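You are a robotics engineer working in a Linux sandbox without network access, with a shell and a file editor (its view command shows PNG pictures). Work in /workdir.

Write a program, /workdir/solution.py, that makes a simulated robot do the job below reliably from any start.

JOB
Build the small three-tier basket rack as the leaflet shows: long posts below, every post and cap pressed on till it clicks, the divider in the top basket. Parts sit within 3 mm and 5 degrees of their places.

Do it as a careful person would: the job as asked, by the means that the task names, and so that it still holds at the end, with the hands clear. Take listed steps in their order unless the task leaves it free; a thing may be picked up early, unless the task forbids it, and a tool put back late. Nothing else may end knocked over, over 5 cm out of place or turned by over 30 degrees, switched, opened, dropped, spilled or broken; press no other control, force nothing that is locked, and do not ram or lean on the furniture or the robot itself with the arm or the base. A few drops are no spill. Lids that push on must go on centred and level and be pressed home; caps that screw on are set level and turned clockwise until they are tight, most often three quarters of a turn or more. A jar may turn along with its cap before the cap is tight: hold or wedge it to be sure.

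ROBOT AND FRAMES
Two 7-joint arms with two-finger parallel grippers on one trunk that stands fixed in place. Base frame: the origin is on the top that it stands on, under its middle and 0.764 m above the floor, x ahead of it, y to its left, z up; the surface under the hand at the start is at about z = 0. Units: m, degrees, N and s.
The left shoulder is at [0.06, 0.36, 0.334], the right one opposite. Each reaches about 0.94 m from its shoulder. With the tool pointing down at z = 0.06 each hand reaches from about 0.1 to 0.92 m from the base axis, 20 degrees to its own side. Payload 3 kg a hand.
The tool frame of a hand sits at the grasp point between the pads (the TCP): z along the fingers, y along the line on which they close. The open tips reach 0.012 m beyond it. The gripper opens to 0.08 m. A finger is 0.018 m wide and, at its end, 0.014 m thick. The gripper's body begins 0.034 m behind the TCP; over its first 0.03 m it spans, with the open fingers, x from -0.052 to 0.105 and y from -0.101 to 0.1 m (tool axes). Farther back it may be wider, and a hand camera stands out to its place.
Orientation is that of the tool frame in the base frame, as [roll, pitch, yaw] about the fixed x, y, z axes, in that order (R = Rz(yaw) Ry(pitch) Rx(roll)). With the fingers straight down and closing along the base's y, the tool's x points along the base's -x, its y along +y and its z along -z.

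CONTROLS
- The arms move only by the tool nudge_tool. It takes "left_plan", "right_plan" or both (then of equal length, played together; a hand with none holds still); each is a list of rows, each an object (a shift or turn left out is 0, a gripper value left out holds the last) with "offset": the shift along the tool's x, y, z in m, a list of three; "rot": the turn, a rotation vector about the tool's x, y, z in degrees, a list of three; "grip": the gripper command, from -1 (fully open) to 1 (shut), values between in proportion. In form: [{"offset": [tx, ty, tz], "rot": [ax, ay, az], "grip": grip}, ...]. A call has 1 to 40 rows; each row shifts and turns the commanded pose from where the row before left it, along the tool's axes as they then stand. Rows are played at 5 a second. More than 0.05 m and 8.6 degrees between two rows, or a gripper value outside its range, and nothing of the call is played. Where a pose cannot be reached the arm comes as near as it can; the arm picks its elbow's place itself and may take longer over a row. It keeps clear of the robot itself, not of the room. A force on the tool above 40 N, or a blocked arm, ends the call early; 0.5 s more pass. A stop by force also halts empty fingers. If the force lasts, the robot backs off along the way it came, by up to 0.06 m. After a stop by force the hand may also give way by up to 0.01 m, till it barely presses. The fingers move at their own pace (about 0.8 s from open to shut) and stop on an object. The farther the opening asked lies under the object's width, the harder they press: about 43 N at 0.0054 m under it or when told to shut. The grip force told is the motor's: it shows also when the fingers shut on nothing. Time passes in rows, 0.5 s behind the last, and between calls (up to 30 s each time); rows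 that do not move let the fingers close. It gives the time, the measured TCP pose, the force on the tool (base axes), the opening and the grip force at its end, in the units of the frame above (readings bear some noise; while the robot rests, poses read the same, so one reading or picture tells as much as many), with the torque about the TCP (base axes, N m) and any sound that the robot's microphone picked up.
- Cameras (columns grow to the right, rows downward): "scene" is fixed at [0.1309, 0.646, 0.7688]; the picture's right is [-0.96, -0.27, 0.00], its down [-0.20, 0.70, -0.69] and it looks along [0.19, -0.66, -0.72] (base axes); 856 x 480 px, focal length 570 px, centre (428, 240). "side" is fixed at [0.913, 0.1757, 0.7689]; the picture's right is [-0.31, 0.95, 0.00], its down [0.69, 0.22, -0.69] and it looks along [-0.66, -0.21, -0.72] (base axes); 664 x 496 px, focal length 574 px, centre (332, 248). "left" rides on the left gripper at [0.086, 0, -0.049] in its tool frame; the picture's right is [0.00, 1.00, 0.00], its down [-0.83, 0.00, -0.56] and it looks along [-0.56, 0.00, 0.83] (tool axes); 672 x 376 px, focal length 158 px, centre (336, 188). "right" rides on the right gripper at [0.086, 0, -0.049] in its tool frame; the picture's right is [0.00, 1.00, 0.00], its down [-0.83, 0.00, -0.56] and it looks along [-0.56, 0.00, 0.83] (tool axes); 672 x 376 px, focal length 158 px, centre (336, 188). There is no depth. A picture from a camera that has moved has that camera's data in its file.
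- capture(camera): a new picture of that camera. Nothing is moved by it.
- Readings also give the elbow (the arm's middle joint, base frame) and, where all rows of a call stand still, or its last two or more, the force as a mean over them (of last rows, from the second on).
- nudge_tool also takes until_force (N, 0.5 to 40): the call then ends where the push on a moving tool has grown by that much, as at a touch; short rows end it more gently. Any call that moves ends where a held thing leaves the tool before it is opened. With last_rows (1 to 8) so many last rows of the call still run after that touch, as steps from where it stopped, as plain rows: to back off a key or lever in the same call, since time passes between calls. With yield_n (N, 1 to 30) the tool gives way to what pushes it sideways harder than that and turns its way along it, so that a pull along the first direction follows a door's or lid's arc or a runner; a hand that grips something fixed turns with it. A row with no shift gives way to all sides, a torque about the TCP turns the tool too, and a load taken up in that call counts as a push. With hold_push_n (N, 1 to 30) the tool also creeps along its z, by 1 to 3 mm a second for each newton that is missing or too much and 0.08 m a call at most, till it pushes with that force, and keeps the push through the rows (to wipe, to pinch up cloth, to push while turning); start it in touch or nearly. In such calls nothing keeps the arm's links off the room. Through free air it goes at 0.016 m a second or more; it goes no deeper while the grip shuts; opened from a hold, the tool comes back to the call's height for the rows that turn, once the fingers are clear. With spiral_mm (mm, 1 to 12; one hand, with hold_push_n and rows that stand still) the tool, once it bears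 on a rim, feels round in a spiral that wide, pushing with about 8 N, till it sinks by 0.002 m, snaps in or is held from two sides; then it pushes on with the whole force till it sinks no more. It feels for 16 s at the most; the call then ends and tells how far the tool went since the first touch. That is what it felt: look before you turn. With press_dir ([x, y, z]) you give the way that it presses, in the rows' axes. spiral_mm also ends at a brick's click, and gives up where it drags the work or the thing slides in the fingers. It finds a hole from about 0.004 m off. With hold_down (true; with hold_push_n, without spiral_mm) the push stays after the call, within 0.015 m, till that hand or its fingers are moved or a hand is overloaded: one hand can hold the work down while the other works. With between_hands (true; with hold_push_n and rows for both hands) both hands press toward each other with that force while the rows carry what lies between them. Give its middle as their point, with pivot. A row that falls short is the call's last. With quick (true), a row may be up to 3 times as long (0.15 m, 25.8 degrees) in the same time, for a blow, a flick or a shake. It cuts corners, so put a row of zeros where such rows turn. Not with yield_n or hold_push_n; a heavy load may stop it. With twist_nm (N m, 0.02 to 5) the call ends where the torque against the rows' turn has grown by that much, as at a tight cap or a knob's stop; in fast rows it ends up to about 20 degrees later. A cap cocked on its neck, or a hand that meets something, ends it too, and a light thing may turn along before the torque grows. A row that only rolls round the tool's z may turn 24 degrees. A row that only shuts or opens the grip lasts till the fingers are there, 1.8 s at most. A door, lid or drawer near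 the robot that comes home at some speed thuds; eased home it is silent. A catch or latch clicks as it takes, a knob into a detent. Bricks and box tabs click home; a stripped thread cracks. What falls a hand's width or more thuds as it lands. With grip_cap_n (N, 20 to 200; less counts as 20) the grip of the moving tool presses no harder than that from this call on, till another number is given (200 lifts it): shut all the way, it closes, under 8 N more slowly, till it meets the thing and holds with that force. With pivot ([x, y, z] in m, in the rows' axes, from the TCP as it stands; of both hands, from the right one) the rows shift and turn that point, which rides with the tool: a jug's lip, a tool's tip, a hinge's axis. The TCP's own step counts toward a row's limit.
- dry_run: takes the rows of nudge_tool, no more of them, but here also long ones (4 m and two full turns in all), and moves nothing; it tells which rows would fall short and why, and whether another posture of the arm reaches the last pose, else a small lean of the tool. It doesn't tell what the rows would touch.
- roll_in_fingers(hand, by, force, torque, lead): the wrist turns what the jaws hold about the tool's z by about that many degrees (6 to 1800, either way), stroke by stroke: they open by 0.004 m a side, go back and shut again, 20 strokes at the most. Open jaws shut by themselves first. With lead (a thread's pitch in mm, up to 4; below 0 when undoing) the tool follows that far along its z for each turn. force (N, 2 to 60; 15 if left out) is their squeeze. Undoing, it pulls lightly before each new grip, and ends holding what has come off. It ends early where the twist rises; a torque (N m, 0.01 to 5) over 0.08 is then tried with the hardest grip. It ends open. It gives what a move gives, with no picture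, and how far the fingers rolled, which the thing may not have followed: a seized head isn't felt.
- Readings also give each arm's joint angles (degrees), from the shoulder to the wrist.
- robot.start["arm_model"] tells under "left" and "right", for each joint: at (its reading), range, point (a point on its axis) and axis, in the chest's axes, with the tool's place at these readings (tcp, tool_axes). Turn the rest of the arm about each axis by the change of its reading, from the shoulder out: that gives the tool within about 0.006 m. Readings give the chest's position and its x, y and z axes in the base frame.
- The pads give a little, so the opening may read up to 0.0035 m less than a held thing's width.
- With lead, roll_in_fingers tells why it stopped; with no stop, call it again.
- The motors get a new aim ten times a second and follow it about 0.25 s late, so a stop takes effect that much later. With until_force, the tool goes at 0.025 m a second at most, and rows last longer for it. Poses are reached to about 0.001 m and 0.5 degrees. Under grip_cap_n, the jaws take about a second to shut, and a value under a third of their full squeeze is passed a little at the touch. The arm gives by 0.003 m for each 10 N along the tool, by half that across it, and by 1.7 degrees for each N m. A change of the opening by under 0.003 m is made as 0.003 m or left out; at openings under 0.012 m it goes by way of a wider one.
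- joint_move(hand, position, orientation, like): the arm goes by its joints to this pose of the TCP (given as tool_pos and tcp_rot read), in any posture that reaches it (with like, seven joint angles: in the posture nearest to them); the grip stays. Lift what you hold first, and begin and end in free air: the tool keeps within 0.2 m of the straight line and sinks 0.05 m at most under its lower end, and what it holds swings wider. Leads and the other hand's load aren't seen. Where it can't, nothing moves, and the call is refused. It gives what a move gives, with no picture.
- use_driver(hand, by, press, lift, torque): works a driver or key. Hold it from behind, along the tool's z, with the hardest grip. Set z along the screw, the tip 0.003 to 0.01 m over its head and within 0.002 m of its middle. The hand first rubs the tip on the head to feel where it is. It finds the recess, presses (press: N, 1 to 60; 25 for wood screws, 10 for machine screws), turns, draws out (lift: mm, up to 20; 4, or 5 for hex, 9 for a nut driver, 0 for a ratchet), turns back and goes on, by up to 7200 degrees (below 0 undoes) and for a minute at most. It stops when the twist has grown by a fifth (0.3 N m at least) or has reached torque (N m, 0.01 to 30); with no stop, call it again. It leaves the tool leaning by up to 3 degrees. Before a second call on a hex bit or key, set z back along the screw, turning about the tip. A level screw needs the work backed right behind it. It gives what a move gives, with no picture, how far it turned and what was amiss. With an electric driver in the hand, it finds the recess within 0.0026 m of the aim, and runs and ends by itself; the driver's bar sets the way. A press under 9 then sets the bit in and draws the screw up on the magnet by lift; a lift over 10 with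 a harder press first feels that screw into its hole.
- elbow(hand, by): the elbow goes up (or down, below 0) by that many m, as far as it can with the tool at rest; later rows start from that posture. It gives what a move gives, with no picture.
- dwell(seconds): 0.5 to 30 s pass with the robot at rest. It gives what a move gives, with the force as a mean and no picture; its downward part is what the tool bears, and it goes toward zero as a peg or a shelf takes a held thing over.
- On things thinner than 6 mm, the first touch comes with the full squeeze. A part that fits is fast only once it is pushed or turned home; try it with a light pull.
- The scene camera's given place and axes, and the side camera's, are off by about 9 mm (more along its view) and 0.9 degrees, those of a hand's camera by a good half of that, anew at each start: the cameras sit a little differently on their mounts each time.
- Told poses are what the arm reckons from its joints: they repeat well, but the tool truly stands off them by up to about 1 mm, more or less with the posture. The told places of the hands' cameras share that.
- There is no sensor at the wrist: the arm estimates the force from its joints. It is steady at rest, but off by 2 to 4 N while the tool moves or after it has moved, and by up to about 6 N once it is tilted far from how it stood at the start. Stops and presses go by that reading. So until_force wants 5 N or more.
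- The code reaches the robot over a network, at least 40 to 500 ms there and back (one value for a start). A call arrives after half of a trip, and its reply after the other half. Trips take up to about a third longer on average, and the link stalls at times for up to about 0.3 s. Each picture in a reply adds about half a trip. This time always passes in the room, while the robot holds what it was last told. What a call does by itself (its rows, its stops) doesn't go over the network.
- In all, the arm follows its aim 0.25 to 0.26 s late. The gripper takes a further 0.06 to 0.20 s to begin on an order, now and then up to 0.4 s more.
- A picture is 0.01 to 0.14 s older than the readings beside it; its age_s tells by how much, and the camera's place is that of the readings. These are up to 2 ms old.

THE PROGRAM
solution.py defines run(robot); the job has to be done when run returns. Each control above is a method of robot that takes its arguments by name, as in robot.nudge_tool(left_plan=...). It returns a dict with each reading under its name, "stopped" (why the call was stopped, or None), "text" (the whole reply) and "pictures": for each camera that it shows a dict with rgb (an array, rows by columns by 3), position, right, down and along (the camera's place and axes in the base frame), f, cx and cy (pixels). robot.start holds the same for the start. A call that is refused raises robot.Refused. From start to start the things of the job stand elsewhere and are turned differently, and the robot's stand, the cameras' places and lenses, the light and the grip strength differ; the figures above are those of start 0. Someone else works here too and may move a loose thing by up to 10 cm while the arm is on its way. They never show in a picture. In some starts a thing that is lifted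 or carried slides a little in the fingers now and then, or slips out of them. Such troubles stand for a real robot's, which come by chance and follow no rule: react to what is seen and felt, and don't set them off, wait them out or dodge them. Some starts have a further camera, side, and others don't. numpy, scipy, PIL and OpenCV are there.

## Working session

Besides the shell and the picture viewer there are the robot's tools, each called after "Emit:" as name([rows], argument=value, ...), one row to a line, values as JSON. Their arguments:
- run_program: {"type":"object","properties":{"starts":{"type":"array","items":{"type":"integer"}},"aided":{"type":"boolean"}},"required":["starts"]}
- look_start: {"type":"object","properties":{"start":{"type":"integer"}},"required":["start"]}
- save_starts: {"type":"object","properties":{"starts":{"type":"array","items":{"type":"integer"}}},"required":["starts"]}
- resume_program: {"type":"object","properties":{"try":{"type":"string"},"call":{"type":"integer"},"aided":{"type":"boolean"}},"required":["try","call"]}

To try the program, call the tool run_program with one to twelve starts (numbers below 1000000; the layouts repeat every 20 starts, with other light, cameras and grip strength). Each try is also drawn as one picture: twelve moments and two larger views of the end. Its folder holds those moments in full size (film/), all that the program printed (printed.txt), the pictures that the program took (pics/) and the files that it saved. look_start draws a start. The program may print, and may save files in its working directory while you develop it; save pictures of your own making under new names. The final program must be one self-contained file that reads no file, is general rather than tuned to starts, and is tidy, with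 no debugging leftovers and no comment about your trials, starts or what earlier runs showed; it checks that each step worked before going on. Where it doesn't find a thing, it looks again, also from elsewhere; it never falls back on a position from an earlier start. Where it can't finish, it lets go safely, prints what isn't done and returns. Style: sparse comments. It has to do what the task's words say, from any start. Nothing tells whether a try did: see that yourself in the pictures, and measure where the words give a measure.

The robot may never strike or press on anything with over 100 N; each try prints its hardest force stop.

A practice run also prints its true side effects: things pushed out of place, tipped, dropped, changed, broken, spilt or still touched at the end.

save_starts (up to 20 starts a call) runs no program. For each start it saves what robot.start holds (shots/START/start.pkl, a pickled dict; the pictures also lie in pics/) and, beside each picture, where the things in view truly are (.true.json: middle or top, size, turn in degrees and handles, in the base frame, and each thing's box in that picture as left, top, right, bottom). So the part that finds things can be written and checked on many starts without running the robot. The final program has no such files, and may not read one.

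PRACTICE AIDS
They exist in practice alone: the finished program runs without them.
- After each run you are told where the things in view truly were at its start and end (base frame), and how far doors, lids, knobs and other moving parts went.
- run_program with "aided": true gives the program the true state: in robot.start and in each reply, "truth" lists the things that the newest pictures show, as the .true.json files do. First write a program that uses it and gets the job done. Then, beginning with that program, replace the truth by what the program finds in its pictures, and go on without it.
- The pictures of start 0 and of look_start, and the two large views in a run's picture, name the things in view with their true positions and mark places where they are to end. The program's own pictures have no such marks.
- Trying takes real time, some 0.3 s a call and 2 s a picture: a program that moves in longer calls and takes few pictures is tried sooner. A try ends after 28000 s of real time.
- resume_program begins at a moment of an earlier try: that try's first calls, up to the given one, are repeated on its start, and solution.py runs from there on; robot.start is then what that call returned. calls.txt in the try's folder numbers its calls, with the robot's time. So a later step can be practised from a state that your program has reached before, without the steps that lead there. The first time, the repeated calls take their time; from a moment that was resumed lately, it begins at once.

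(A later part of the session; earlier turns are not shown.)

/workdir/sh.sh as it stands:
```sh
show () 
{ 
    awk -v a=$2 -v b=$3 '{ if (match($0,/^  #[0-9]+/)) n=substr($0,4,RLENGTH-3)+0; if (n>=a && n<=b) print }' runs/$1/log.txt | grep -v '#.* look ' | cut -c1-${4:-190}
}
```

View /workdir/v/q2.png

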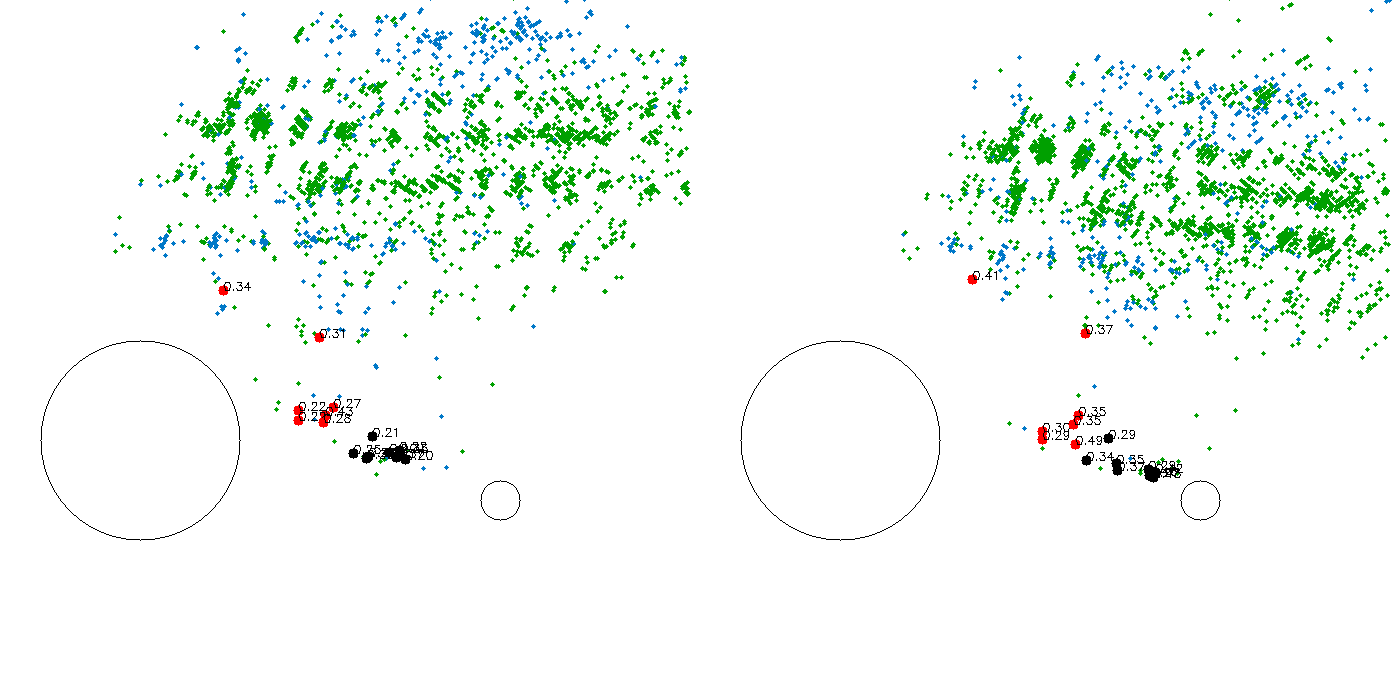

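```bash
cd /workdir && python3 lg.py 022 2 3 5 6 7 8 10 | cut -c1-520
```

```text
== 022_start2
upd missing [] 
#97 take cap R c1.4 put_down  INJECT cap *thud 
#109 TROUBLE in put_down: right arm: the held thing left the tool upd missing [] 
#118 take cap L c1.6 put_down s  lies [] 
#144 take long post R c2.1  INJECT long post *thud 
#165 TROUBLE in mount: right arm: the held thing left the tool upd missing [] 
#179 take long post R c1.4 s s ok 
#206 take long post R c2.2  INJECT long post *thud 
#217 TROUBLE in mount: right arm: the held thing left the tool  adopt long post apart 174.8 [-51.2 166.  -34.6  85.7  34.8] upd missing []  lies [('long post', [300, 40, 26], 90)] 
#261 take long post R c2.0  gripped 14.8 as [-69.6   0.    4.9 -39.   83.7 -39. ] 
#283 TROUBLE in mount: the right arm falls short s s[1.8, 0.8, 8.0, -0.0, 6.6, -0.9] s[-0.8, -0.5, -2.3, 0.0, -2.1, 0.3] put_down 
#293 TROUBLE in put_down: there is no room for the long post s[-0.9, -0.3, -5.0, 0.0, -4.2, 0.6] s[1.9, 0.7, 7.5, -0.0, 6.3, -0.8] s[-1.2, -0.8, -4.5, 0.0, -3.3, 0.5] s[1.9, 1.0, 4.6, -0.0, 3.6, -0.4] 
#320 TROUBLE in mount: the right arm falls short s[-2.8, -0.7, -3.6, 0.0, -3.5, 0.7] s[1.6, 0.5, 3.0, -0.0, 2.8, -0.7] s[-1.1, -0.9, -5.9, -0.0, -4.0, 0.5] put_down 
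#335 TROUBLE in put_down: there is no room for the long post s s[1.5, 0.6, 4.5, -0.0, 3.5, -0.7] s[-0.4, -0.3, -1.8, 0.0, -1.5, 0.2] s s[0.6, 0.3, 3.0, -0.0, 2.1, -0.1] s s s s s s s 
#432 TROUBLE in mount: the long post does not go on s[-1.6, -1.1, -6.9, 0.0, -4.5, 0.6] s s put_down 
#450 TROUBLE in put_down: there is no room for the long post s s s s[2.8, 1.4, 7.4, -0.0, 5.1, -0.5] s s s[0.3, -0.4, -1.6, 0.0, -1.5, 0.2] s 
#499 TROUBLE in mount: the rack is no longer where it was put_down 
#501 TROUBLE in put_down: there is no room for the long post
end ['  #509 t856 rj']
== 022_start3
upd missing [] 
#97 take cap L c4.0 put_down  INJECT cap *thud 
#118 TROUBLE in put_down: left arm: the held thing left the tool upd missing [] 
#131 take cap L c2.6 put_down s  lies [] 
#155 take long post R c2.1  INJECT long post *thud 
#177 TROUBLE in mount: right arm: the held thing left the tool upd missing [] 
#194 take long post R c1.7 s s ok 
#221 take long post R c2.2  INJECT long post *thud 
#235 TROUBLE in mount: right arm: the held thing left the tool upd missing [] 
#252 take long post R c4.5  gripped 14.4 as [-69.9  -0.    5.1 -67.4  66.1 -71.8] 
#269 TROUBLE in mount: the right arm falls short s[-1.3, 0.8, 7.6, -0.0, 7.2, -0.4] s[3.8, -0.4, -7.9, 0.0, -8.6, 0.0] s put_down [#288 stopped in row 8 (right hand): the force on the tool passed its limit at 40 N (the reading] 
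#288 TROUBLE in put_down: right arm: stopped in row 8 (right hand): the force on the tool passed its limit at 40 N (the readings are from after the stop); the commanded pose is now the measured one s s s[-5.7, 0.4, -3.2, 0.0, -0.3, -0.2] 
#312 TROUBLE in mount: the right arm falls short s[1.8, -0.7, 1.2, -0.0, 0.6, 0.5] s[1.4, 0.3, -2.1, 0.0, -2.7, -0.2] s[1.6, 0.1, 3.8, 0.0, 2.7, -0.2] put_down s  lies [('long post', [370, 277, 17], 90)] upd missing [] 
#381 take long post R c2.9 
#384 TROUBLE in take: the long post is no longer where it was upd missing []  lies [('basket', [545, 300, 58], 54), ('long post', [375, 170, 17], 90)] 
#435 take long post R c3.4 
#447 TROUBLE in take: the long post is no longer where it was 
Traceback (most recent call last): 
RuntimeError: development time limit
end ['  #449 t949 r4']
== 022_start5
upd missing [] 
#98 take cap R c0.8 put_down  INJECT cap *thud 
#110 TROUBLE in put_down: right arm: the held thing left the tool upd missing [] 
#121 take cap R c1.8 put_down s  lies [('cap', [468, 45, 21], 0)] 
#142 take cap L c2.9 put_down s  lies [('cap', [468, 45, 21], 0)] 
#171 take long post R c2.2  INJECT long post 
#190 TROUBLE in mount: right arm: the held thing left the tool upd missing [] 
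#207 take long post R c1.8 s s ok 
#229 take long post R c2.2  INJECT long post *thud 
#240 TROUBLE in mount: right arm: the held thing left the tool upd missing [] 
#256 take long post R c1.5 s s s ok 
#286 take long post R c2.7 s s[-0.0, 0.3, 2.4, -0.4, -0.0, -0.0] s ok 
#309 take long post R c3.2 s s s s ok 
#349 press_pair *snap *snap 
#376 press_pair *snap *snap 
Traceback (most recent call last): 
RuntimeError: development stop
end ['  #404 t722 r3']
== 022_start6
upd missing [] 
#101 take cap R c1.7 put_down  INJECT cap *thud 
#112 TROUBLE in put_down: right arm: the held thing left the tool upd missing [] 
#127 take cap R c1.9 put_down s  lies [] 
#148 take cap L c2.3 put_down s  lies [] 
#178 take long post R c2.1  INJECT long post 
#198 TROUBLE in mount: right arm: the held thing left the tool upd missing [] 
#214 take long post R c1.8 s s ok 
#238 take long post R c2.2  INJECT long post *thud 
#250 TROUBLE in mount: right arm: the held thing left the tool upd missing [] 
#266 take long post R c1.6 s s s ok 
#289 take long post R c2.7 s s s ok 
#314 take long post R c3.2 s s s s ok 
#358 press_pair *snap *snap 
#388 press_pair *snap *snap 
Traceback (most recent call last): 
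RuntimeError: development stop
end ['  #417 t644 r3']
== 022_start7
upd missing [] 
#98 take cap L c2.4 put_down  INJECT cap *thud 
#119 TROUBLE in put_down: left arm: the held thing left the tool upd missing [] 
#135 take cap L c2.0 put_down s  lies [] 
#157 take cap L c4.8 put_down s[-0.2, -0.9, 2.5, 0.4, 0.4, 0.1]  lies [] 
#178 take cap L c5.3 put_down s  lies [] 
#198 take long post R c2.2  INJECT long post 
#219 TROUBLE in mount: right arm: the held thing left the tool upd missing []  lies [('cap', [489, 85, 20], 0), ('long post', [404, 195, 21], 90)] 
#264 take long post L c4.1  gripped 14.7 as [-50.5  -0.    5.7  88.9  54.2  88.8] 
#280 TROUBLE in mount: the left arm falls short s[-0.5, 0.3, 0.9, -0.0, 2.1, -0.2] s s[-0.0, -0.2, 2.1, 0.0, 0.7, 0.1] s s s s ok 
#341 take long post R c2.7 s s s ok 
#381 take long post R c2.9  INJECT long post 
#392 TROUBLE in mount: right arm: the held thing left the tool upd missing [] 
#409 take long post R c3.0 s[-0.4, 0.2, 2.6, -0.2, -0.3, 0.0] s s ok 
#439 take long post R c4.2 s s s ok 
#471 press_pair *snap *snap 
#503 press_pair *snap 
Traceback (most recent call last): 
RuntimeError: development time limit
end ['  #525 t949 r1']
== 022_start8
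upd missing [] 
#100 take cap R c0.9 put_down  INJECT cap *thud 
#112 TROUBLE in put_down: right arm: the held thing left the tool upd missing [] 
#153 TROUBLE in check_lie: the cap does not rest where it was left 
#153 TROUBLE in drag: the cap does not rest where it was left upd missing [] 
#185 TROUBLE in check_lie: the cap does not rest where it was left 
#185 TROUBLE in drag: the cap does not rest where it was left upd missing [] 
#200 take cap R c1.7 put_down s  lies [('cap', [453, 49, 27], 1)] 
#229 take cap R c2.1 put_down s  lies [('cap', [453, 49, 27], 1)] 
#253 take long post R c1.8  INJECT long post 
#268 TROUBLE in mount: right arm: the held thing left the tool s[5.7, 0.6, 1.2, -0.1, 4.1, -0.0] s[4.3, 0.1, 8.4, -0.2, 2.4, 0.0] s[-4.0, -0.4, -8.5, 0.2, -2.1, -0.0] put_down s[-2.5, 0.0, -0.3, 0.1, -1.8, -0.0]  lies [('cap', [452, 49, 27], 1)] upd missing [] 
#314 take cap R c3.2 put_down s  lies [('cap', [452, 51, 27], 1), ('cap', [494, 147, 21], 0)] 
#338 take long post R c2.1 s s ok 
#372 take long post R c3.2 s  INJECT long post *thud 
#388 TROUBLE in mount: right arm: the held thing left the tool s[6.4, 0.3, -2.3, -0.4, 4.9, 0.0] s[-1.6, -0.5, 2.1, 0.4, -1.3, -0.0] s s[-1.9, -0.1, -0.1, -0.3, -1.4, 0.0] s[4.1, 0.4, -0.9, -0.3, 3.1, 0.0] 
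#401 TROUBLE in mount: the rack is no longer where it was s[-1.5, 0.1, -1.8, -0.1, -1.1, 0.0] s[-1.2, -0.5, 1.8, 0.3, -0.9, -0.0] s[15.1, 0.6, -0.3, -0.1, 11.9, -0.0] put_down s[-16.8, -0.6, 0.2, 0.1, -13.2, -0.0] 
#427 TROUBLE in check_lie: the long post does not rest where it was left 
#427 TROUBLE in put_down: the long post does not rest where it was left upd missing [] 
#447 take long post R c8.5  gripped 14.5 as [-30.3   0.    9.1 -63.1  72.9 -63.2] 
#467 TROUBLE in mount: the right arm falls short s[1.8, 0.2, 0.1, -0.0, 3.2, 0.1] s[-1.1, -0.4, -0.2, 0.0, -3.0, 0.1] s put_down s  lies [('cap', [452, 49, 28], 1), ('cap', [494, 147, 21], 0), ('long post', [241, 144, 18], 90)] 
#528 take long post R c4.2  gripped 14.5 as [-51.8   0.   -1.4 -53.1  61.3 -68.9] 
#545 TROUBLE in mount: the right arm falls short s[1.3, 0.1, 3.4, -0.1, 3.6, 0.2] s[-0.4, -0.3, -3.7, 0.0, -3.7, -0.1] s put_down 
#564 TROUBLE in put_down: there is no room for the long post 
Traceback (most recent call last): 
RuntimeError: development time limit
end ['  #568 t948 r1']
== 022_start10
upd missing [] 
#103 take cap L c1.6 put_down  INJECT cap *thud 
#126 TROUBLE in put_down: left arm: the held thing left the tool upd missing [] 
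#137 take cap R c1.7 put_down s  lies [] 
#165 take long post R c1.7  INJECT long post 
#177 TROUBLE in mount: right arm: the held thing left the tool s[6.0, 0.9, -0.7, -0.4, 4.4, -0.0] s[-1.9, -0.1, -4.4, 0.1, -1.3, 0.0] s[1.4, -0.1, 6.4, 0.1, 0.8, -0.0] put_down s  lies [] 
#218 take cap R c2.5 put_down s  lies [] 
#239 take long post R c2.1 s[-0.8, 0.3, 3.3, -0.1, -0.4, -0.0] s s ok 
#277 take long post R c3.2  INJECT long post 
#287 TROUBLE in mount: right arm: the held thing left the tool upd missing [] 
#303 take long post R c3.2 s s s ok 
#333 take long post R c2.9 s s s ok 
#356 take long post R c3.2 s s s s s s ok 
#409 press_pair *snap *snap 
#441 press_pair *snap *snap 
Traceback (most recent call last): 
RuntimeError: development stop
end ['  #468 t732 r3']
```

```bash
cd /workdir && . ./sh.sh; show 022_start0 128 137 220 | grep -v parts;  show 022_start0 156 186 220 | grep -v 'parts\|joint_move'; show 022_start0 223 234 220 | grep -v parts
```

```text
  #128 t198 r9 [395.5  32.2 179.4] F[ 1.1 -0.9  0.5] w80.0  [  31    8   18  134   -4   39 -158] 
update 
  rack [310.6  20.2  60.1] 89.9 lean 0.3 share 0.86 views 3
find 
  planned in 11 s
take cap [448.    6.4  20.9] right cost 1.8 yaw 130 pitch 0 lean 0 open 27 spot [460.  60.   9.] lean 0
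  #130 t213 r11 [448.3   6.  136.7] F[ 0.4 -1.8  0.4] w26.7  [ 36  16   7 131  -3  34 -84] 
  #131 t214 r4 [447.6   5.5  57.3] F[-0.8 -3.2 -0.6] w26.7   
recheck 
  #133 t216 r1 [447.9   5.7  49.3] F[-0.1 -3.  -0.4] w26.7   
  #134 t217 r5 [448.    5.5  30.4] F[-0.4 -1.4 -0.1] w26.7 u9  
  #135 t218 r1 [448.    5.5  30.3] F[-0.4 -1.3  0.3] w17.7   
  #136 t220 r3 [448.1   5.3  60.2] F[ 0.8 -1.1  0. ] w0.0   stopped in row 3 (right hand): the held thing left the tool; the commanded pose is now the measured one
  #137 t220 r1 [447.4   5.7  61.1] F[ 0.7 -1.2 -0.2] w0.0   
TROUBLE in take: the cap has left the fingers
back_off 
  #157 t258 l11 [432.4 399.1 366.3] F[-1.8  0.9  0.5] w0.0  [ 17 -32 -19 142 -14  73 -36] 
  #159 t262 l10 [461.  201.8 245.2] F[-1.7  1.9  0.7] w0.0  [ 16 -12   9 146 -12  48 -75] 
  #160 t265 l9 [487.2  24.9 138.2] F[-1.9  1.1  0.6] w0.0  [ 24  16  15 133 -36  27 -96] 
  #161 t266 l4 [487.3  25.8  54.1] F[-1.1 -0.1  0.7] w0.0   
recheck 
TROUBLE in recheck: the cap lies otherwise than it seemed
  truth est [486.2  27.4  19.2] axis [-0.68 -0.73  0.  ] true [485.  26.  20.] {'yaw': -146.0, 'tilt': 159}
TROUBLE in drag: the cap lies otherwise than it seemed
back_off 
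  #163 t268 l4 [487.4  25.6  94.2] F[-0.7  1.   0.3] w0.0   
  #164 t270 l3 [487.   25.9 139.6] F[-1.2 -0.8  1.2] w80.0   
  #165 t273 l15 [439.3  25.5 161. ] F[-0.5  0.5 -0.5] w80.0  [ 29  11  13 131  -7  45 -16] 
  #166 t277 l14 [395.1  25.6 180.4] F[-0.3  0.4 -1.2] w80.0  [ 34   2  10 142  -1  36  75] 
  #168 t279 l9 [395.2  26.  180.2] F[-0.9  0.2  0.2] w80.0  [ 33   2  12 142   0  36  15] 
  #169 t282 l9 [395.4  25.2 180.5] F[-0.3  1.1 -0.4] w80.0  [ 31   2  14 142   0  37 -45] 
  #171 t284 l9 [395.5  25.9 180.3] F[-1.1  0.1  0.3] w80.0  [  30    2   15  142   -1   36 -105] 
  #172 t286 l9 [395.2  25.7 180.6] F[-0.2 -0.3 -0.3] w80.0  [  28    2   16  142    0   36 -165] 
update 
  rack [310.2  21.2  59.6] 90.0 lean 0.3 share 0.86 views 3
  planned in 11 s
take cap [485.7  28.6  19.3] right cost 2.5 yaw 49 pitch 0 lean 90 open 32 spot [210.8 141.9  18.4] lean 90
  #174 t299 l2 [395.1  25.6 180.6] F[-0.1 -0.2 -0.2] w80.0   
  #175 t302 l11 [396.8 217.5 283.7] F[-0.2 -1.1  0. ] w80.0  [  16  -29    7  155    4   54 -113] 
  #176 t305 l12 [398.9 428.7 396.7] F[-1.  -0.5 -0.4] w80.0  [-15 -39   3 145   2  74 -60] 
  #177 t308 l11 [400.8 620.  499.4] F[-0.5 -1.7 -0.4] w80.0  [-39 -23   1 118   0  85  -8] 
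  #180 t313 r9 [ 430.  -385.4  369.4] F[ 0.8 -1.   1.9] w32.5  [ 10 -34 -10 145 -10  69   6] 
  #182 t316 r9 [ 460.5 -150.9  238.1] F[ 0.1 -1.1 -0.3] w32.5  [ 12  -9  17 144  -6  45   6] 
  #184 t319 r7 [482.8  25.1 141. ] F[-0.4 -1.2  0.4] w32.5   
  #185 t320 r4 [482.8  25.5  54.7] F[ 1.  -0.9  1.3] w32.5   
recheck 
TROUBLE in recheck: the cap lies otherwise than it seemed
TROUBLE in take: the cap lies otherwise than it seemed
back_off 
  #223 t382 r9 [316.3  90.7 180. ] F[ 1.  -2.3  0.6] w80.0  [  38    9   22  133   -5   39 -146] 
update 
  rack [310.5  20.   60.3] 89.9 lean 0.0 share 0.89 views 3
find 
  planned in 18 s
take long post [346.8 182.1  20.1] right cost 5.1 yaw 141 pitch -0 lean 90 open 36
  #225 t406 r10 [363.8 175.6 136.4] F[ 1.8 -1.1  0.1] w35.7  [ 50  27  11 113  -8  41 -76] 
  #226 t408 r4 [365.1 175.7  54.1] F[ 0.5 -0.9  1.3] w35.7   
  #228 t409 rjoint_move [364.8 176.   54.1] F[-0.2 -1.7  0.3] w35.7  [ 44  38  16 111 -18  34 -69] 
  truth est [347.2 181.9  20.1] axis [ 0.95 -0.32  0.  ] true [346. 183.  17.] {'yaw': -108.0, 'tilt': 90}
  #229 t410 r1 [365.6 174.9  46.6] F[-0.1 -0.5  0.6] w35.7   
  #230 t411 r5 [365.9 175.1  29.3] F[ 0.5 -0.6  0.5] w35.7 u9  
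  #231 t412 r1 [365.  174.9  29.4] F[ 0.7 -0.7  0.5] w35.7   
  #232 t413 r1 [364.8 177.2  32.7] F[ 0.3 -1.   5.4] w18.3   
  #233 t415 r1 [365.3 177.4  33.8] F[ 1.2 -1.6  1.1] w36.5   
TROUBLE in take: the fingers did not shut on the long post as they should
back_off 
  #234 t416 r4 [365.2 176.5  69.4] F[ 1.4 -1.3 -0.1] w36.5   
```

```bash
cd /workdir && . ./sh.sh; show 022_start3 272 296 200 | grep -v 'parts\|rack \['; echo ...; show 022_start3 330 450 170 | grep -v 'parts\|rack \[\|joint_move' | grep -v '^  #.* F\[ *-\?[0-3]\.[0-9]* *-\?[0-3]\.[0-9]* *-\?[0-3]\.[0-9]* *\] w[0-9.]* *\(\[.*\]\)\? *$'
```

```text
  #272 t582 rjoint_move [295.1 125.7 263.1] F[ 1.6  1.4 -0.9] w14.4  [ 49  29  21  89 -12 103   6] 
  #273 t585 r10 [304.9 123.8 261.4] F[-1.2  0.5  1.3] w14.4  [ 44  14  17 110   7  74  37] 
  #274 t588 r10 [315.3 124.7 259.1] F[ 1.1  1.  -0.6] w14.4  [ 48   5  15 124  -2  51  93] 
  sight hold change [-1.3  0.8  7.6 -0.   7.2 -0.4]
  #276 t592 r9 [315.1 124.6 259.3] F[0.8 2.3 1.8] w14.4  [ 45   5  18 124  -2  51  34] 
  #277 t595 r9 [315.  124.3 259.3] F[ 1.5 -0.4  1.9] w14.4  [ 42   5  21 124  -2  51 -26] 
  sight hold change [ 3.8 -0.4 -7.9  0.  -8.6  0. ]
  #279 t598 r9 [315.3 124.2 259.4] F[0.3 0.6 1.4] w14.4  [ 39   5  24 124  -3  51 -86] 
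  #280 t601 r9 [314.9 124.5 259.1] F[-0.4  1.8  1.3] w14.4  [  35    5   27  124   -3   51 -145] 
  #281 t602 rjoint_move [314.8 124.7 259.3] F[-0.3  1.2  1.8] w14.4  [  44    5   18  124   -2   51 -146] 
  #282 t604 r2 [314.9 124.6 259.1] F[0.1 0.4 2. ] w14.4   
  sight hold change [-0.4  0.   1.3  0.   1.5 -0.1]
update 
put_down 
  #284 t608 r2 [314.9 124.6 284.6] F[ 0.4 -0.8 -1.6] w14.4   
  #285 t610 r9 [363.6 218.4 284.1] F[ 0.4 -0.2 -0.5] w14.4  [ 51  21  14  97  -8  62 -82] 
  #286 t612 r5 [387.8 265.6 283.6] F[ 3.4 -0.6  1.2] w14.4   
  #287 t614 rjoint_move [388.3 265.4 283.2] F[ 1.2 -0.3  1.4] w14.4  [ 48  34  20  79 -15  71 -49] 
  #288 t616 r8 [388.2 266.9  65.8] F[ 0.8 -0.1  0.5] w14.4   stops so far: 1, the hardest at 40 N | stopped in row 8 (right hand): the force on the tool passed its limit at 40 N (the readings are from
TROUBLE in put_down: right arm: stopped in row 8 (right hand): the force on the tool passed its limit at 40 N (the readings are from after the stop); the commanded pose is now the measured one
back_off 
  #289 t618 r4 [388.2 267.  106.1] F[-0.8  1.8 -1.3] w14.4   stops so far: 1, the hardest at 40 N
  #290 t620 r7 [388.2 267.  284.1] F[0.7 0.2 0.4] w14.4   stops so far: 1, the hardest at 40 N
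  #291 t624 r11 [388.5 267.2 291.5] F[ 0.9 -0.3 -0.2] w14.4  [54 32 11 78 -6 71 20] stops so far: 1, the hardest at 40 N
  #292 t627 r11 [389.1 267.4 298.1] F[0.5 0.  1. ] w14.4  [62 31  0 80  0 70 92] stops so far: 1, the hardest at 40 N
  #293 t628 rjoint_move [388.9 267.5 297.9] F[0.9 0.6 0.6] w14.4  [ 49  32  18  80 -10  70  97] stops so far: 1, the hardest at 40 N
  #294 t630 r2 [388.6 267.6 299.2] F[-0.1  0.1  1.1] w14.4   stops so far: 1, the hardest at 40 N
  sight hold change [-0.5 -0.8  0.4 -0.   0.5  0.6]
  #296 t634 r9 [388.3 266.8 299.6] F[0.5 0.3 1.7] w14.4  [ 43  33  27  80 -15  71  41] stops so far: 1, the hardest at 40 N
...
  #330 t706 r6 [366.1 207.9 289.2] F[0.3 1.2 1.9] w14.4   stops so far: 1, the hardest at 40 N
  #331 t708 r4 [395.4 270.2 282.2] F[ 1.7 -0.9  2. ] w14.4   stops so far: 1, the hardest at 40 N
  #333 t712 r8 [395.3 270.4  50.8] F[ 1.2 -0.2 -0.4] w14.4   stops so far: 1, the hardest at 40 N
  sight hold change [-1.  -0.2 -1.1 -0.  -0.9  0.4]
  #335 t715 r2 [396.5 271.   46.4] F[-1.   0.7  1.5] w14.4   stops so far: 1, the hardest at 40 N
  #336 t717 r5 [396.2 270.5  29.9] F[0.3 0.5 0.4] w14.4 u9  stops so far: 1, the hardest at 40 N
  #337 t719 r13 [396.4 270.5  28.2] F[-0.8 -0.9  2.2] w14.4 u5  stops so far: 1, the hardest at 40 N | stopped in row 5 (right hand): the force on the tool changed by as 
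let_go 
  #338 t720 r1 [396.4 270.6  28.2] F[-0.9 -1.   2. ] w14.4   stops so far: 1, the hardest at 40 N
  #339 t722 r1 [396.4 270.6  28.1] F[-0.8 -0.6  1.6] w32.4   stops so far: 1, the hardest at 40 N
  #340 t723 r3 [396.4 270.6  61.2] F[ 0.3  1.9 -2. ] w32.4   stops so far: 1, the hardest at 40 N
check_lie 
  #341 t726 r8 [396.  270.4 274.5] F[-0.7  0.5 -0.1] w79.6   stops so far: 1, the hardest at 40 N
  #342 t729 r13 [394.5 270.1 273.8] F[3.1 1.5 1.3] w79.6  [56 34  8 78 -4 70  8] stops so far: 1, the hardest at 40 N
  #344 t734 r12 [394.6 269.5 273.6] F[1.7 2.  2.6] w79.6  [58 33  5 81 -3 67 94] stops so far: 1, the hardest at 40 N
  #346 t737 r2 [394.  269.9 269. ] F[0.5 1.  1.9] w79.6   stops so far: 1, the hardest at 40 N
  #348 t739 r2 [394.3 269.5 272.7] F[ 0.6 -0.4  1.2] w79.6   stops so far: 1, the hardest at 40 N
  #349 t742 r9 [395.  269.8 272.7] F[2.  0.2 1.4] w79.6  [ 42  36  27  80 -16  69  41] stops so far: 1, the hardest at 40 N
  #350 t744 r9 [394.9 269.5 273. ] F[0.7 0.  0.7] w79.6  [ 36  38  36  80 -23  70 -16] stops so far: 1, the hardest at 40 N
  #352 t748 r2 [394.4 270.4 269.9] F[ 0.4 -0.4  0.5] w79.6   stops so far: 1, the hardest at 40 N
  #354 t750 r2 [394.6 270.5 273.7] F[ 0.4 -0.2  0.1] w79.6   stops so far: 1, the hardest at 40 N
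  #355 t752 r9 [394.4 270.7 273.4] F[1.5 1.5 1.2] w79.6  [ 40  36  29  80 -18  69 -79] stops so far: 1, the hardest at 40 N
  #357 t757 r9 [395.4 269.1 272.5] F[0.6 0.3 3.3] w79.6  [  40   36   29   80  -18   68 -139] stops so far: 1, the hardest at 40 N
  #359 t760 r2 [395.2 269.5 269.6] F[1.2 0.9 0.7] w79.6   stops so far: 1, the hardest at 40 N
  note lies [('long post', [370, 277, 17], 90)]
  truth est [369.8 277.1  16.9] axis [ 0.87 -0.5   0.  ] true [370. 277.  17.] {'yaw': 60.0, 'tilt': 90}
  #361 t762 r2 [395.  269.5 273.6] F[ 3.7 -0.8 -0.2] w79.6   stops so far: 1, the hardest at 40 N
  #362 t765 r12 [395.3 269.9 273.1] F[0.1 0.4 0.6] w79.6  [ 55  33   9  81  -5  67 -60] stops so far: 1, the hardest at 40 N
  #364 t770 r11 [395.5 270.1 274.2] F[1.2 0.5 2.2] w79.6  [56 33  8 81 -5 67 17] stops so far: 1, the hardest at 40 N
  #366 t774 r11 [395.6 269.7 273.4] F[2.1 0.7 1.1] w79.6  [57 33  6 80 -4 67 94] stops so far: 1, the hardest at 40 N
  #368 t777 r2 [394.9 269.3 269.9] F[-0.3 -1.3  1. ] w79.6   stops so far: 1, the hardest at 40 N
  #370 t779 r2 [394.8 269.3 273.8] F[ 1.4 -1.1  0.5] w79.6   stops so far: 1, the hardest at 40 N
  #371 t782 r9 [395.  269.3 274.1] F[0.6 0.1 3.5] w79.6  [ 42  35  27  80 -16  68  41] stops so far: 1, the hardest at 40 N
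  #372 t785 r9 [395.1 269.6 273.7] F[1.8 0.9 1. ] w79.6  [ 36  38  36  80 -23  70 -16] stops so far: 1, the hardest at 40 N
  #374 t788 r2 [394.9 269.6 270.2] F[-0.2 -0.2  2.9] w79.6   stops so far: 1, the hardest at 40 N
  #376 t790 r2 [394.9 269.7 273.6] F[0.2 0.  1.3] w79.6   stops so far: 1, the hardest at 40 N
  #377 t793 r9 [395.1 269.4 273.5] F[ 0.9 -0.1  0.7] w79.6  [ 40  36  29  81 -18  68 -78] stops so far: 1, the hardest at 40 N
  #379 t797 r9 [395.2 269.2 272. ] F[0.4 0.8 3.4] w79.6  [  41   36   28   80  -17   68 -139] stops so far: 1, the hardest at 40 N
  #381 t800 r2 [395.3 269.4 269.7] F[2.9 0.9 2. ] w79.6   stops so far: 1, the hardest at 40 N
update 
find 
  planned in 2 s
take long post [369.7 277.3  17.1] right cost 2.9 yaw 150 pitch -12 lean 90 open 28
  #383 t809 r10 [352.2 287.4 138.3] F[1.7 0.5 1.1] w28.1  [ 52  42  15  88   3  51 -89] stops so far: 1, the hardest at 40 N
  #384 t811 r4 [352.1 287.5  50.4] F[0.5 0.1 0.8] w28.1   stops so far: 1, the hardest at 40 N
  truth est [369.7 277.3  17.1] axis [ 0.87 -0.5   0.  ] true [348. 193.  17.] {'yaw': 50.0, 'tilt': 90}
TROUBLE in take: the long post is no longer where it was
back_off 
  #386 t813 r4 [351.6 287.5  90.9] F[0.8 1.2 0.6] w28.1   stops so far: 1, the hardest at 40 N
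  #387 t815 r3 [352.  286.8 138.7] F[0.7 1.8 1.8] w79.9   stops so far: 1, the hardest at 40 N
  #388 t819 r14 [351.2 277.9 159.7] F[1.7 0.3 1. ] w79.9  [ 74  35 -10  96   7  43   5] stops so far: 1, the hardest at 40 N
  #390 t824 r13 [350.8 270.4 179.3] F[1.1 0.7 2.4] w79.9  [62 35  4 92 -3 53 97] stops so far: 1, the hardest at 40 N
  #392 t827 r2 [351.9 269.8 179.7] F[-0.4  0.9  2.1] w79.9   stops so far: 1, the hardest at 40 N
  #394 t831 r9 [351.8 270.1 179.8] F[-0.4  0.2  1.9] w79.9  [ 42  38  29  91 -21  56  47] stops so far: 1, the hardest at 40 N
  #396 t835 r9 [351.6 270.2 179.5] F[0.8 0.6 1.4] w79.9  [ 41  39  29  91 -22  56 -12] stops so far: 1, the hardest at 40 N
  #398 t838 r2 [350.8 269.8 179.2] F[1.3 0.  1.2] w79.9   stops so far: 1, the hardest at 40 N
  #400 t841 r9 [351.3 270.2 179.2] F[-0.2  0.6  0.4] w79.9  [ 40  39  31  91 -24  57 -72] stops so far: 1, the hardest at 40 N
  #402 t846 r9 [351.4 269.8 180.3] F[ 1.7 -0.7  1.3] w79.9  [  41   39   30   91  -22   56 -132] stops so far: 1, the hardest at 40 N
  #404 t848 r2 [351.6 269.9 180.1] F[-1.1  1.7  2.2] w79.9   stops so far: 1, the hardest at 40 N
update 
find 
drag long post [347.6 193.1  17.8] left cost 1.1 yaw 30 pitch 30 lean 90 open 0 spot [339.2 200.2  17.8] lean 90
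  #406 t858 r2 [351.6 269.9 180.1] F[-1.   1.7  2. ] w79.9   stops so far: 1, the hardest at 40 N
  #407 t861 r7 [361.1  97.  241.3] F[0.6 1.6 1.8] w79.9   stops so far: 1, the hardest at 40 N
  #408 t863 r9 [ 374.  -132.2  323.5] F[0.3 0.4 1. ] w79.9  [ 28 -28   8 148   4  60 -69] stops so far: 1, the hardest at 40 N
  #409 t866 r10 [ 388.6 -390.5  417.1] F[ 1.5 -0.1  0.5] w79.9  [ -1 -42  -4 144  -2  78 -35] stops so far: 1, the hardest at 40 N
  #410 t869 r9 [ 401.9 -620.9  498.7] F[0.7 3.8 0.3] w79.9  [-22 -24 -12 118  -5  85  -3] stops so far: 1, the hardest at 40 N
  #412 t874 l10 [378.7 386.2 308.7] F[-2.3 -1.4  0. ] w0.0  [  4 -31 -11 150   1  75  25] stops so far: 1, the hardest at 40 N
  #414 t878 l9 [360.7 179.  140.2] F[-1.1 -1.5 -0.3] w0.0  [ 11  -1  11 152  30  53  29] stops so far: 1, the hardest at 40 N
  #416 t882 l4 [360.9 179.   51.2] F[-2.4 -1.5  0.1] w0.0   stops so far: 1, the hardest at 40 N
  truth est [348.7 193.   17.6] axis [ 0.77 -0.64  0.  ] true [348. 193.  17.] {'yaw': 50.0, 'tilt': 90}
  #419 t885 l1 [362.  179.8  45.6] F[-1.5 -1.9  0.3] w0.0   stops so far: 1, the hardest at 40 N
  #420 t888 l11 [362.3 179.5  39.6] F[-1.3 -2.1 -0.6] w0.0 u5  stops so far: 1, the hardest at 40 N | stopped in row 9 (left hand): the force on the tool changed by as mu
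  #421 t889 l1 [362.  179.   39.6] F[-1.1 -1.7  2.3] w0.0   stops so far: 1, the hardest at 40 N
  #422 t891 l8 [392.4 153.8  38.1] F[ 0.1 -1.8 -0.7] w0.0 u12  stops so far: 1, the hardest at 40 N
  #423 t893 l3 [392.1 154.   73.4] F[-0.4 -1.4 -0.3] w0.0   stops so far: 1, the hardest at 40 N
check_lie 
  #424 t894 l3 [392.7 153.9 141.2] F[-0.9 -2.1 -1.3] w79.9   stops so far: 1, the hardest at 40 N
  #425 t896 l5 [391.4 154.4 181.1] F[-0.3 -1.2 -1.3] w79.9   stops so far: 1, the hardest at 40 N
  #427 t900 l9 [392.1 154.2 180.5] F[-1.9 -0.7 -0.1] w79.9  [ 30 -11   2 157   1  34   1] stops so far: 1, the hardest at 40 N
  #428 t903 l9 [392.  154.3 180.3] F[-2.2 -1.5 -1.2] w79.9  [ 36 -11  -4 157  -2  34 -57] stops so far: 1, the hardest at 40 N
  #430 t906 l2 [391.9 154.4 179.4] F[-0.4 -0.9  1. ] w79.9   stops so far: 1, the hardest at 40 N
  #432 t909 l9 [391.9 154.2 179.4] F[-0.9 -1.   0.6] w79.9  [  32  -11    0  157    0   34 -119] stops so far: 1, the hardest at 40 N
  #433 t912 l9 [391.9 154.  179.8] F[-1.  -1.7  0.2] w79.9  [  39  -11   -7  157   -2   34 -177] stops so far: 1, the hardest at 40 N
  #435 t915 l2 [392.2 153.3 179.9] F[-0.8 -1.2 -0.2] w79.9   stops so far: 1, the hardest at 40 N
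  note lies [('basket', [545, 300, 58], 54), ('long post', [375, 170, 17], 90)]
  truth est [375.1 169.7  17.4] axis [ 0.71 -0.7  -0.  ] true [350. 194.  17.] {'yaw': 42.0, 'tilt': 90}
  planned in 3 s
take long post [375.1 169.7  17.4] right cost 3.4 yaw 135 pitch 0 lean 90 open 28
  #437 t920 l2 [392.2 153.3 179.9] F[-0.8 -1.2 -0.1] w79.9   stops so far: 1, the hardest at 40 N
  #438 t924 l12 [395.2 318.5 293.4] F[-1.6 -2.   0.3] w79.9  [   2  -36    5  158    4   57 -121] stops so far: 1, the hardest at 40 N
  #439 t927 l11 [398.4 468.7 396.1] F[-1.2 -0.5  0.2] w79.9  [-25 -37   6 144   4  73 -69] stops so far: 1, the hardest at 40 N
  #441 t932 l11 [399.4 619.4 500. ] F[-0.8 -1.8  0.3] w79.9  [-33 -24  -4 118  -2  85  -6] stops so far: 1, the hardest at 40 N
  #443 t937 r11 [ 385.6 -310.3  361.7] F[ 0.  -0.6  1.9] w28.1  [ 22 -42 -12 151  -5  71 -20] stops so far: 1, the hardest at 40 N
  #445 t942 r11 [369.2  -1.3 222.5] F[ 0.3 -1.7  0.4] w28.1  [ 31  -1  17 136   6  50 -54] stops so far: 1, the hardest at 40 N
  #446 t944 r7 [359.2 183.8 139.2] F[1.7 0.7 2. ] w28.1   stops so far: 1, the hardest at 40 N
  #447 t946 r4 [359.1 183.6  49.7] F[ 0.4 -0.9  2.9] w28.1   stops so far: 1, the hardest at 40 N
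  truth est [371.5 172.5  17.4] axis [ 0.71 -0.71 -0.  ] true [350. 194.  17.] {'yaw': 42.0, 'tilt': 90}
TROUBLE in take: the long post is no longer where it was
back_off 
  #449 t949 r4 [358.9 183.6  89.9] F[-0.6  0.5  0.6] w28.1   stops so far: 1, the hardest at 40 N
Traceback (most recent call last):
  File "solution.py", line 1982, in run
    try: experiment(restore(robot, pickle.loads(STATE))) if 'STATE' in globals() else _run(robot)
                                                                                      ~~~~^^^^^^^
  File "solution.py", line 1882, in run
    job.build()
    ~~~~~~~~~^^
  File "solution.py", line 1859, in build
    self.recover(regrip=setbacks[len(world.rack)] % 2 == 0)
    ~~~~~~~~~~~~^^^^^^^^^^^^^^^^^^^^^^^^^^^^^^^^^^^^^^^^^^^
  File "solution.py", line 1849, in recover
    self.survey()
    ~~~~~~~~~~~^^
  File "solution.py", line 1571, in survey
    views = self.look_round()
  File "solution.py", line 1564, in look_round
    return [view for yaw in (30, -90, -210) for view in self.look_down(here, yaw * self.arm.side)]
                                                        ~~~~~~~~~~~~~~^^^^^^^^^^^^^^^^^^^^^^^^^^^
  File "solution.py", line 1446, in look_down
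    return self.look_from([pose((*spot[:2], z + 0.08 * bool(self.held)), pointing(yaw, pitch))
           ~~~~~~~~~~~~~~^^^^^^^^^^^^^^^^^^^^^^^^^^^^^^^^^^^^^^^^^^^^^^^^^^^^^^^^^^^^^^^^^^^^^
  File "solution.py", line 1441, in look_from
    self.follow(way, None if self.held else opening)
    ~~~~~~~~~~~^^^^^^^^^^^^^^^^^^^^^^^^^^^^^^^^^^^^^
  File "solution.py", line 1413, in follow
    (self.arm.cross if 0 < i < len(way) - 1 else self.arm.move)(goal, opening=opening)
    ~~~~~~~~~~~~~~~~~~~~~~~~~~~~~~~~~~~~~~~~~~~~~~~~~~~~~~~~~~~^^^^^^^^^^^^^^^^^^^^^^^
  File "solution.py", line 850, in move
    if not self.play(self.between(self.aim, goal) + [goal], **options):
           ~~~~~~~~~^^^^^^^^^^^^^^^^^^^^^^^^^^^^^^^^^^^^^^^^^^^^^^^^^^
  File "solution.py", line 833, in play
    reply = self.link.call('nudge_tool', **{f'{self.name}_plan': rows}, **options)
  File "solution.py", line 1994, in _dropping
    return _call1(self, control, **k)
  File "solution.py", line 1897, in call
    if r['time'] > _S.get('limit', 2000): raise RuntimeError('development time limit')
                                          ^^^^^^^^^^^^^^^^^^^^^^^^^^^^^^^^^^^^^^^^^^^^
RuntimeError: development time limit
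```

View /workdir/runs/022_start3/film.png

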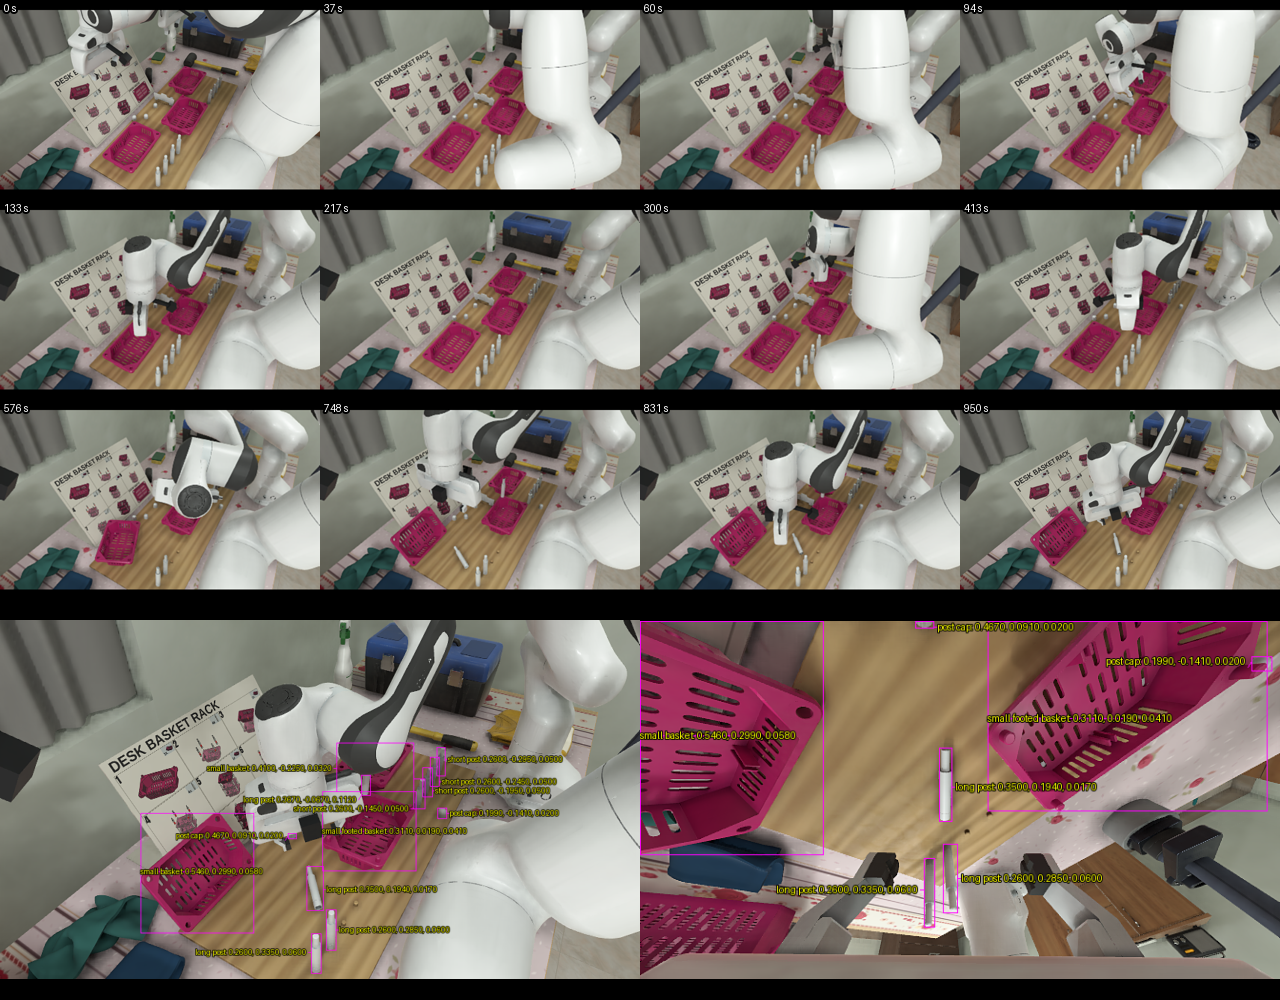

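```bash
cd /workdir; ls runs/021_start40; for d in runs/01[3-9]* runs/020* runs/021*; do if grep -q INJECT $d/log.txt 2>/dev/null; then continue; fi; awk -v d=$d '/^take /{t=$0} /left the tool/ && /^  #/{print d, substr(t,1,60), "=>", substr($0,1,50)}' $d/log.txt; done
```

```text
calls.txt
film
film.png
log.txt
pics
printed.txt
snaps.pkl
solution.py
runs/013_start2 take basket [409.  261.7  31.9] right cost 2.5 yaw 88 pitch  =>   #196 t332 r14 [333.6 236.4 248.6] F[ 0.7  1.9 -1
runs/013_start2 take basket [330.8 292.5  32.4] right cost 2.4 yaw 89 pitch  =>   #270 t439 r2 [378.2  13.9 226.3] F[-0.9  2.1  0.
runs/016_start0 take basket [410.7 265.4  32.7] right cost 2.5 yaw 90 pitch  =>   #228 t303 r3 [347.3 264.3  85.3] F[0.2 0.  1.2] 
runs/016_start2 take cap [296.3 180.8  20.4] right cost 0.9 yaw -110 pitch 1 =>   #260 t383 r11 [255.1 253.4 139.2] F[ 0.1 -0.3  0
runs/016_start2 take basket [ 435.3 -243.    32. ] right cost 4.6 yaw 11 pit =>   #477 t716 r3 [ 471.8 -297.9   85.4] F[-0.2  1.8 
runs/016_start2 take basket [ 435.8 -241.    31.8] right cost 3.6 yaw 12 pit =>   #580 t860 r10 [305.1  17.9 320. ] F[ 0.6  1.  -1
runs/016_start7 take long post [253.9 153.9  60.1] right cost 2.2 yaw 120 pi =>   #150 t271 r18 [253.9 138.7 197. ] F[-2.1  0.1  0
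runs/019_start1 take basket [408.2 189.8  33. ] right cost 3.0 yaw -90 pitch =>   #297 t429 r13 [325.8 112.8 248.2] F[0.8 2.  2.3]
runs/020_start2 take basket 1 0.17451253398439032 [ 0.    0.06 -0.02] =>   #21 t38 l6 [ 422.6 -183.1   66.4] F[-0.6  0.5 -1
runs/020_start22 take basket 0 0.15201958548480987 [0.   0.06 0.  ] =>   #114 t166 l6 [ 417.2 -148.4   66.7] F[0.2 0.1 1.
runs/021_start41 take short post [ 254.  -369.3   50.5] left cost 2.8 yaw -15 =>   #486 t707 l13 [ 380.3 -305.3  261.2] F[ 1.8 -0.1
runs/021_start41 take cap [510.3  77.9  20.5] left cost 5.1 yaw -6 pitch 20 =>   #890 t1257 l7 [510.2  77.6 236.4] F[ 2.3 -1.4 -3
runs/021_start47 take cap [ 296.2 -232.3   20.8] left cost 4.8 yaw 2 pitch -1 =>   #127 t256 l11 [422.2 -68.1 151.6] F[-1.   0.7  0
runs/021_start57 take cap [459.6  32.2  20.3] left cost 1.1 yaw -20 pitch -0 =>   #513 t782 l5 [477.6 131.3 140.9] F[ 1.  -1.  -0.
```

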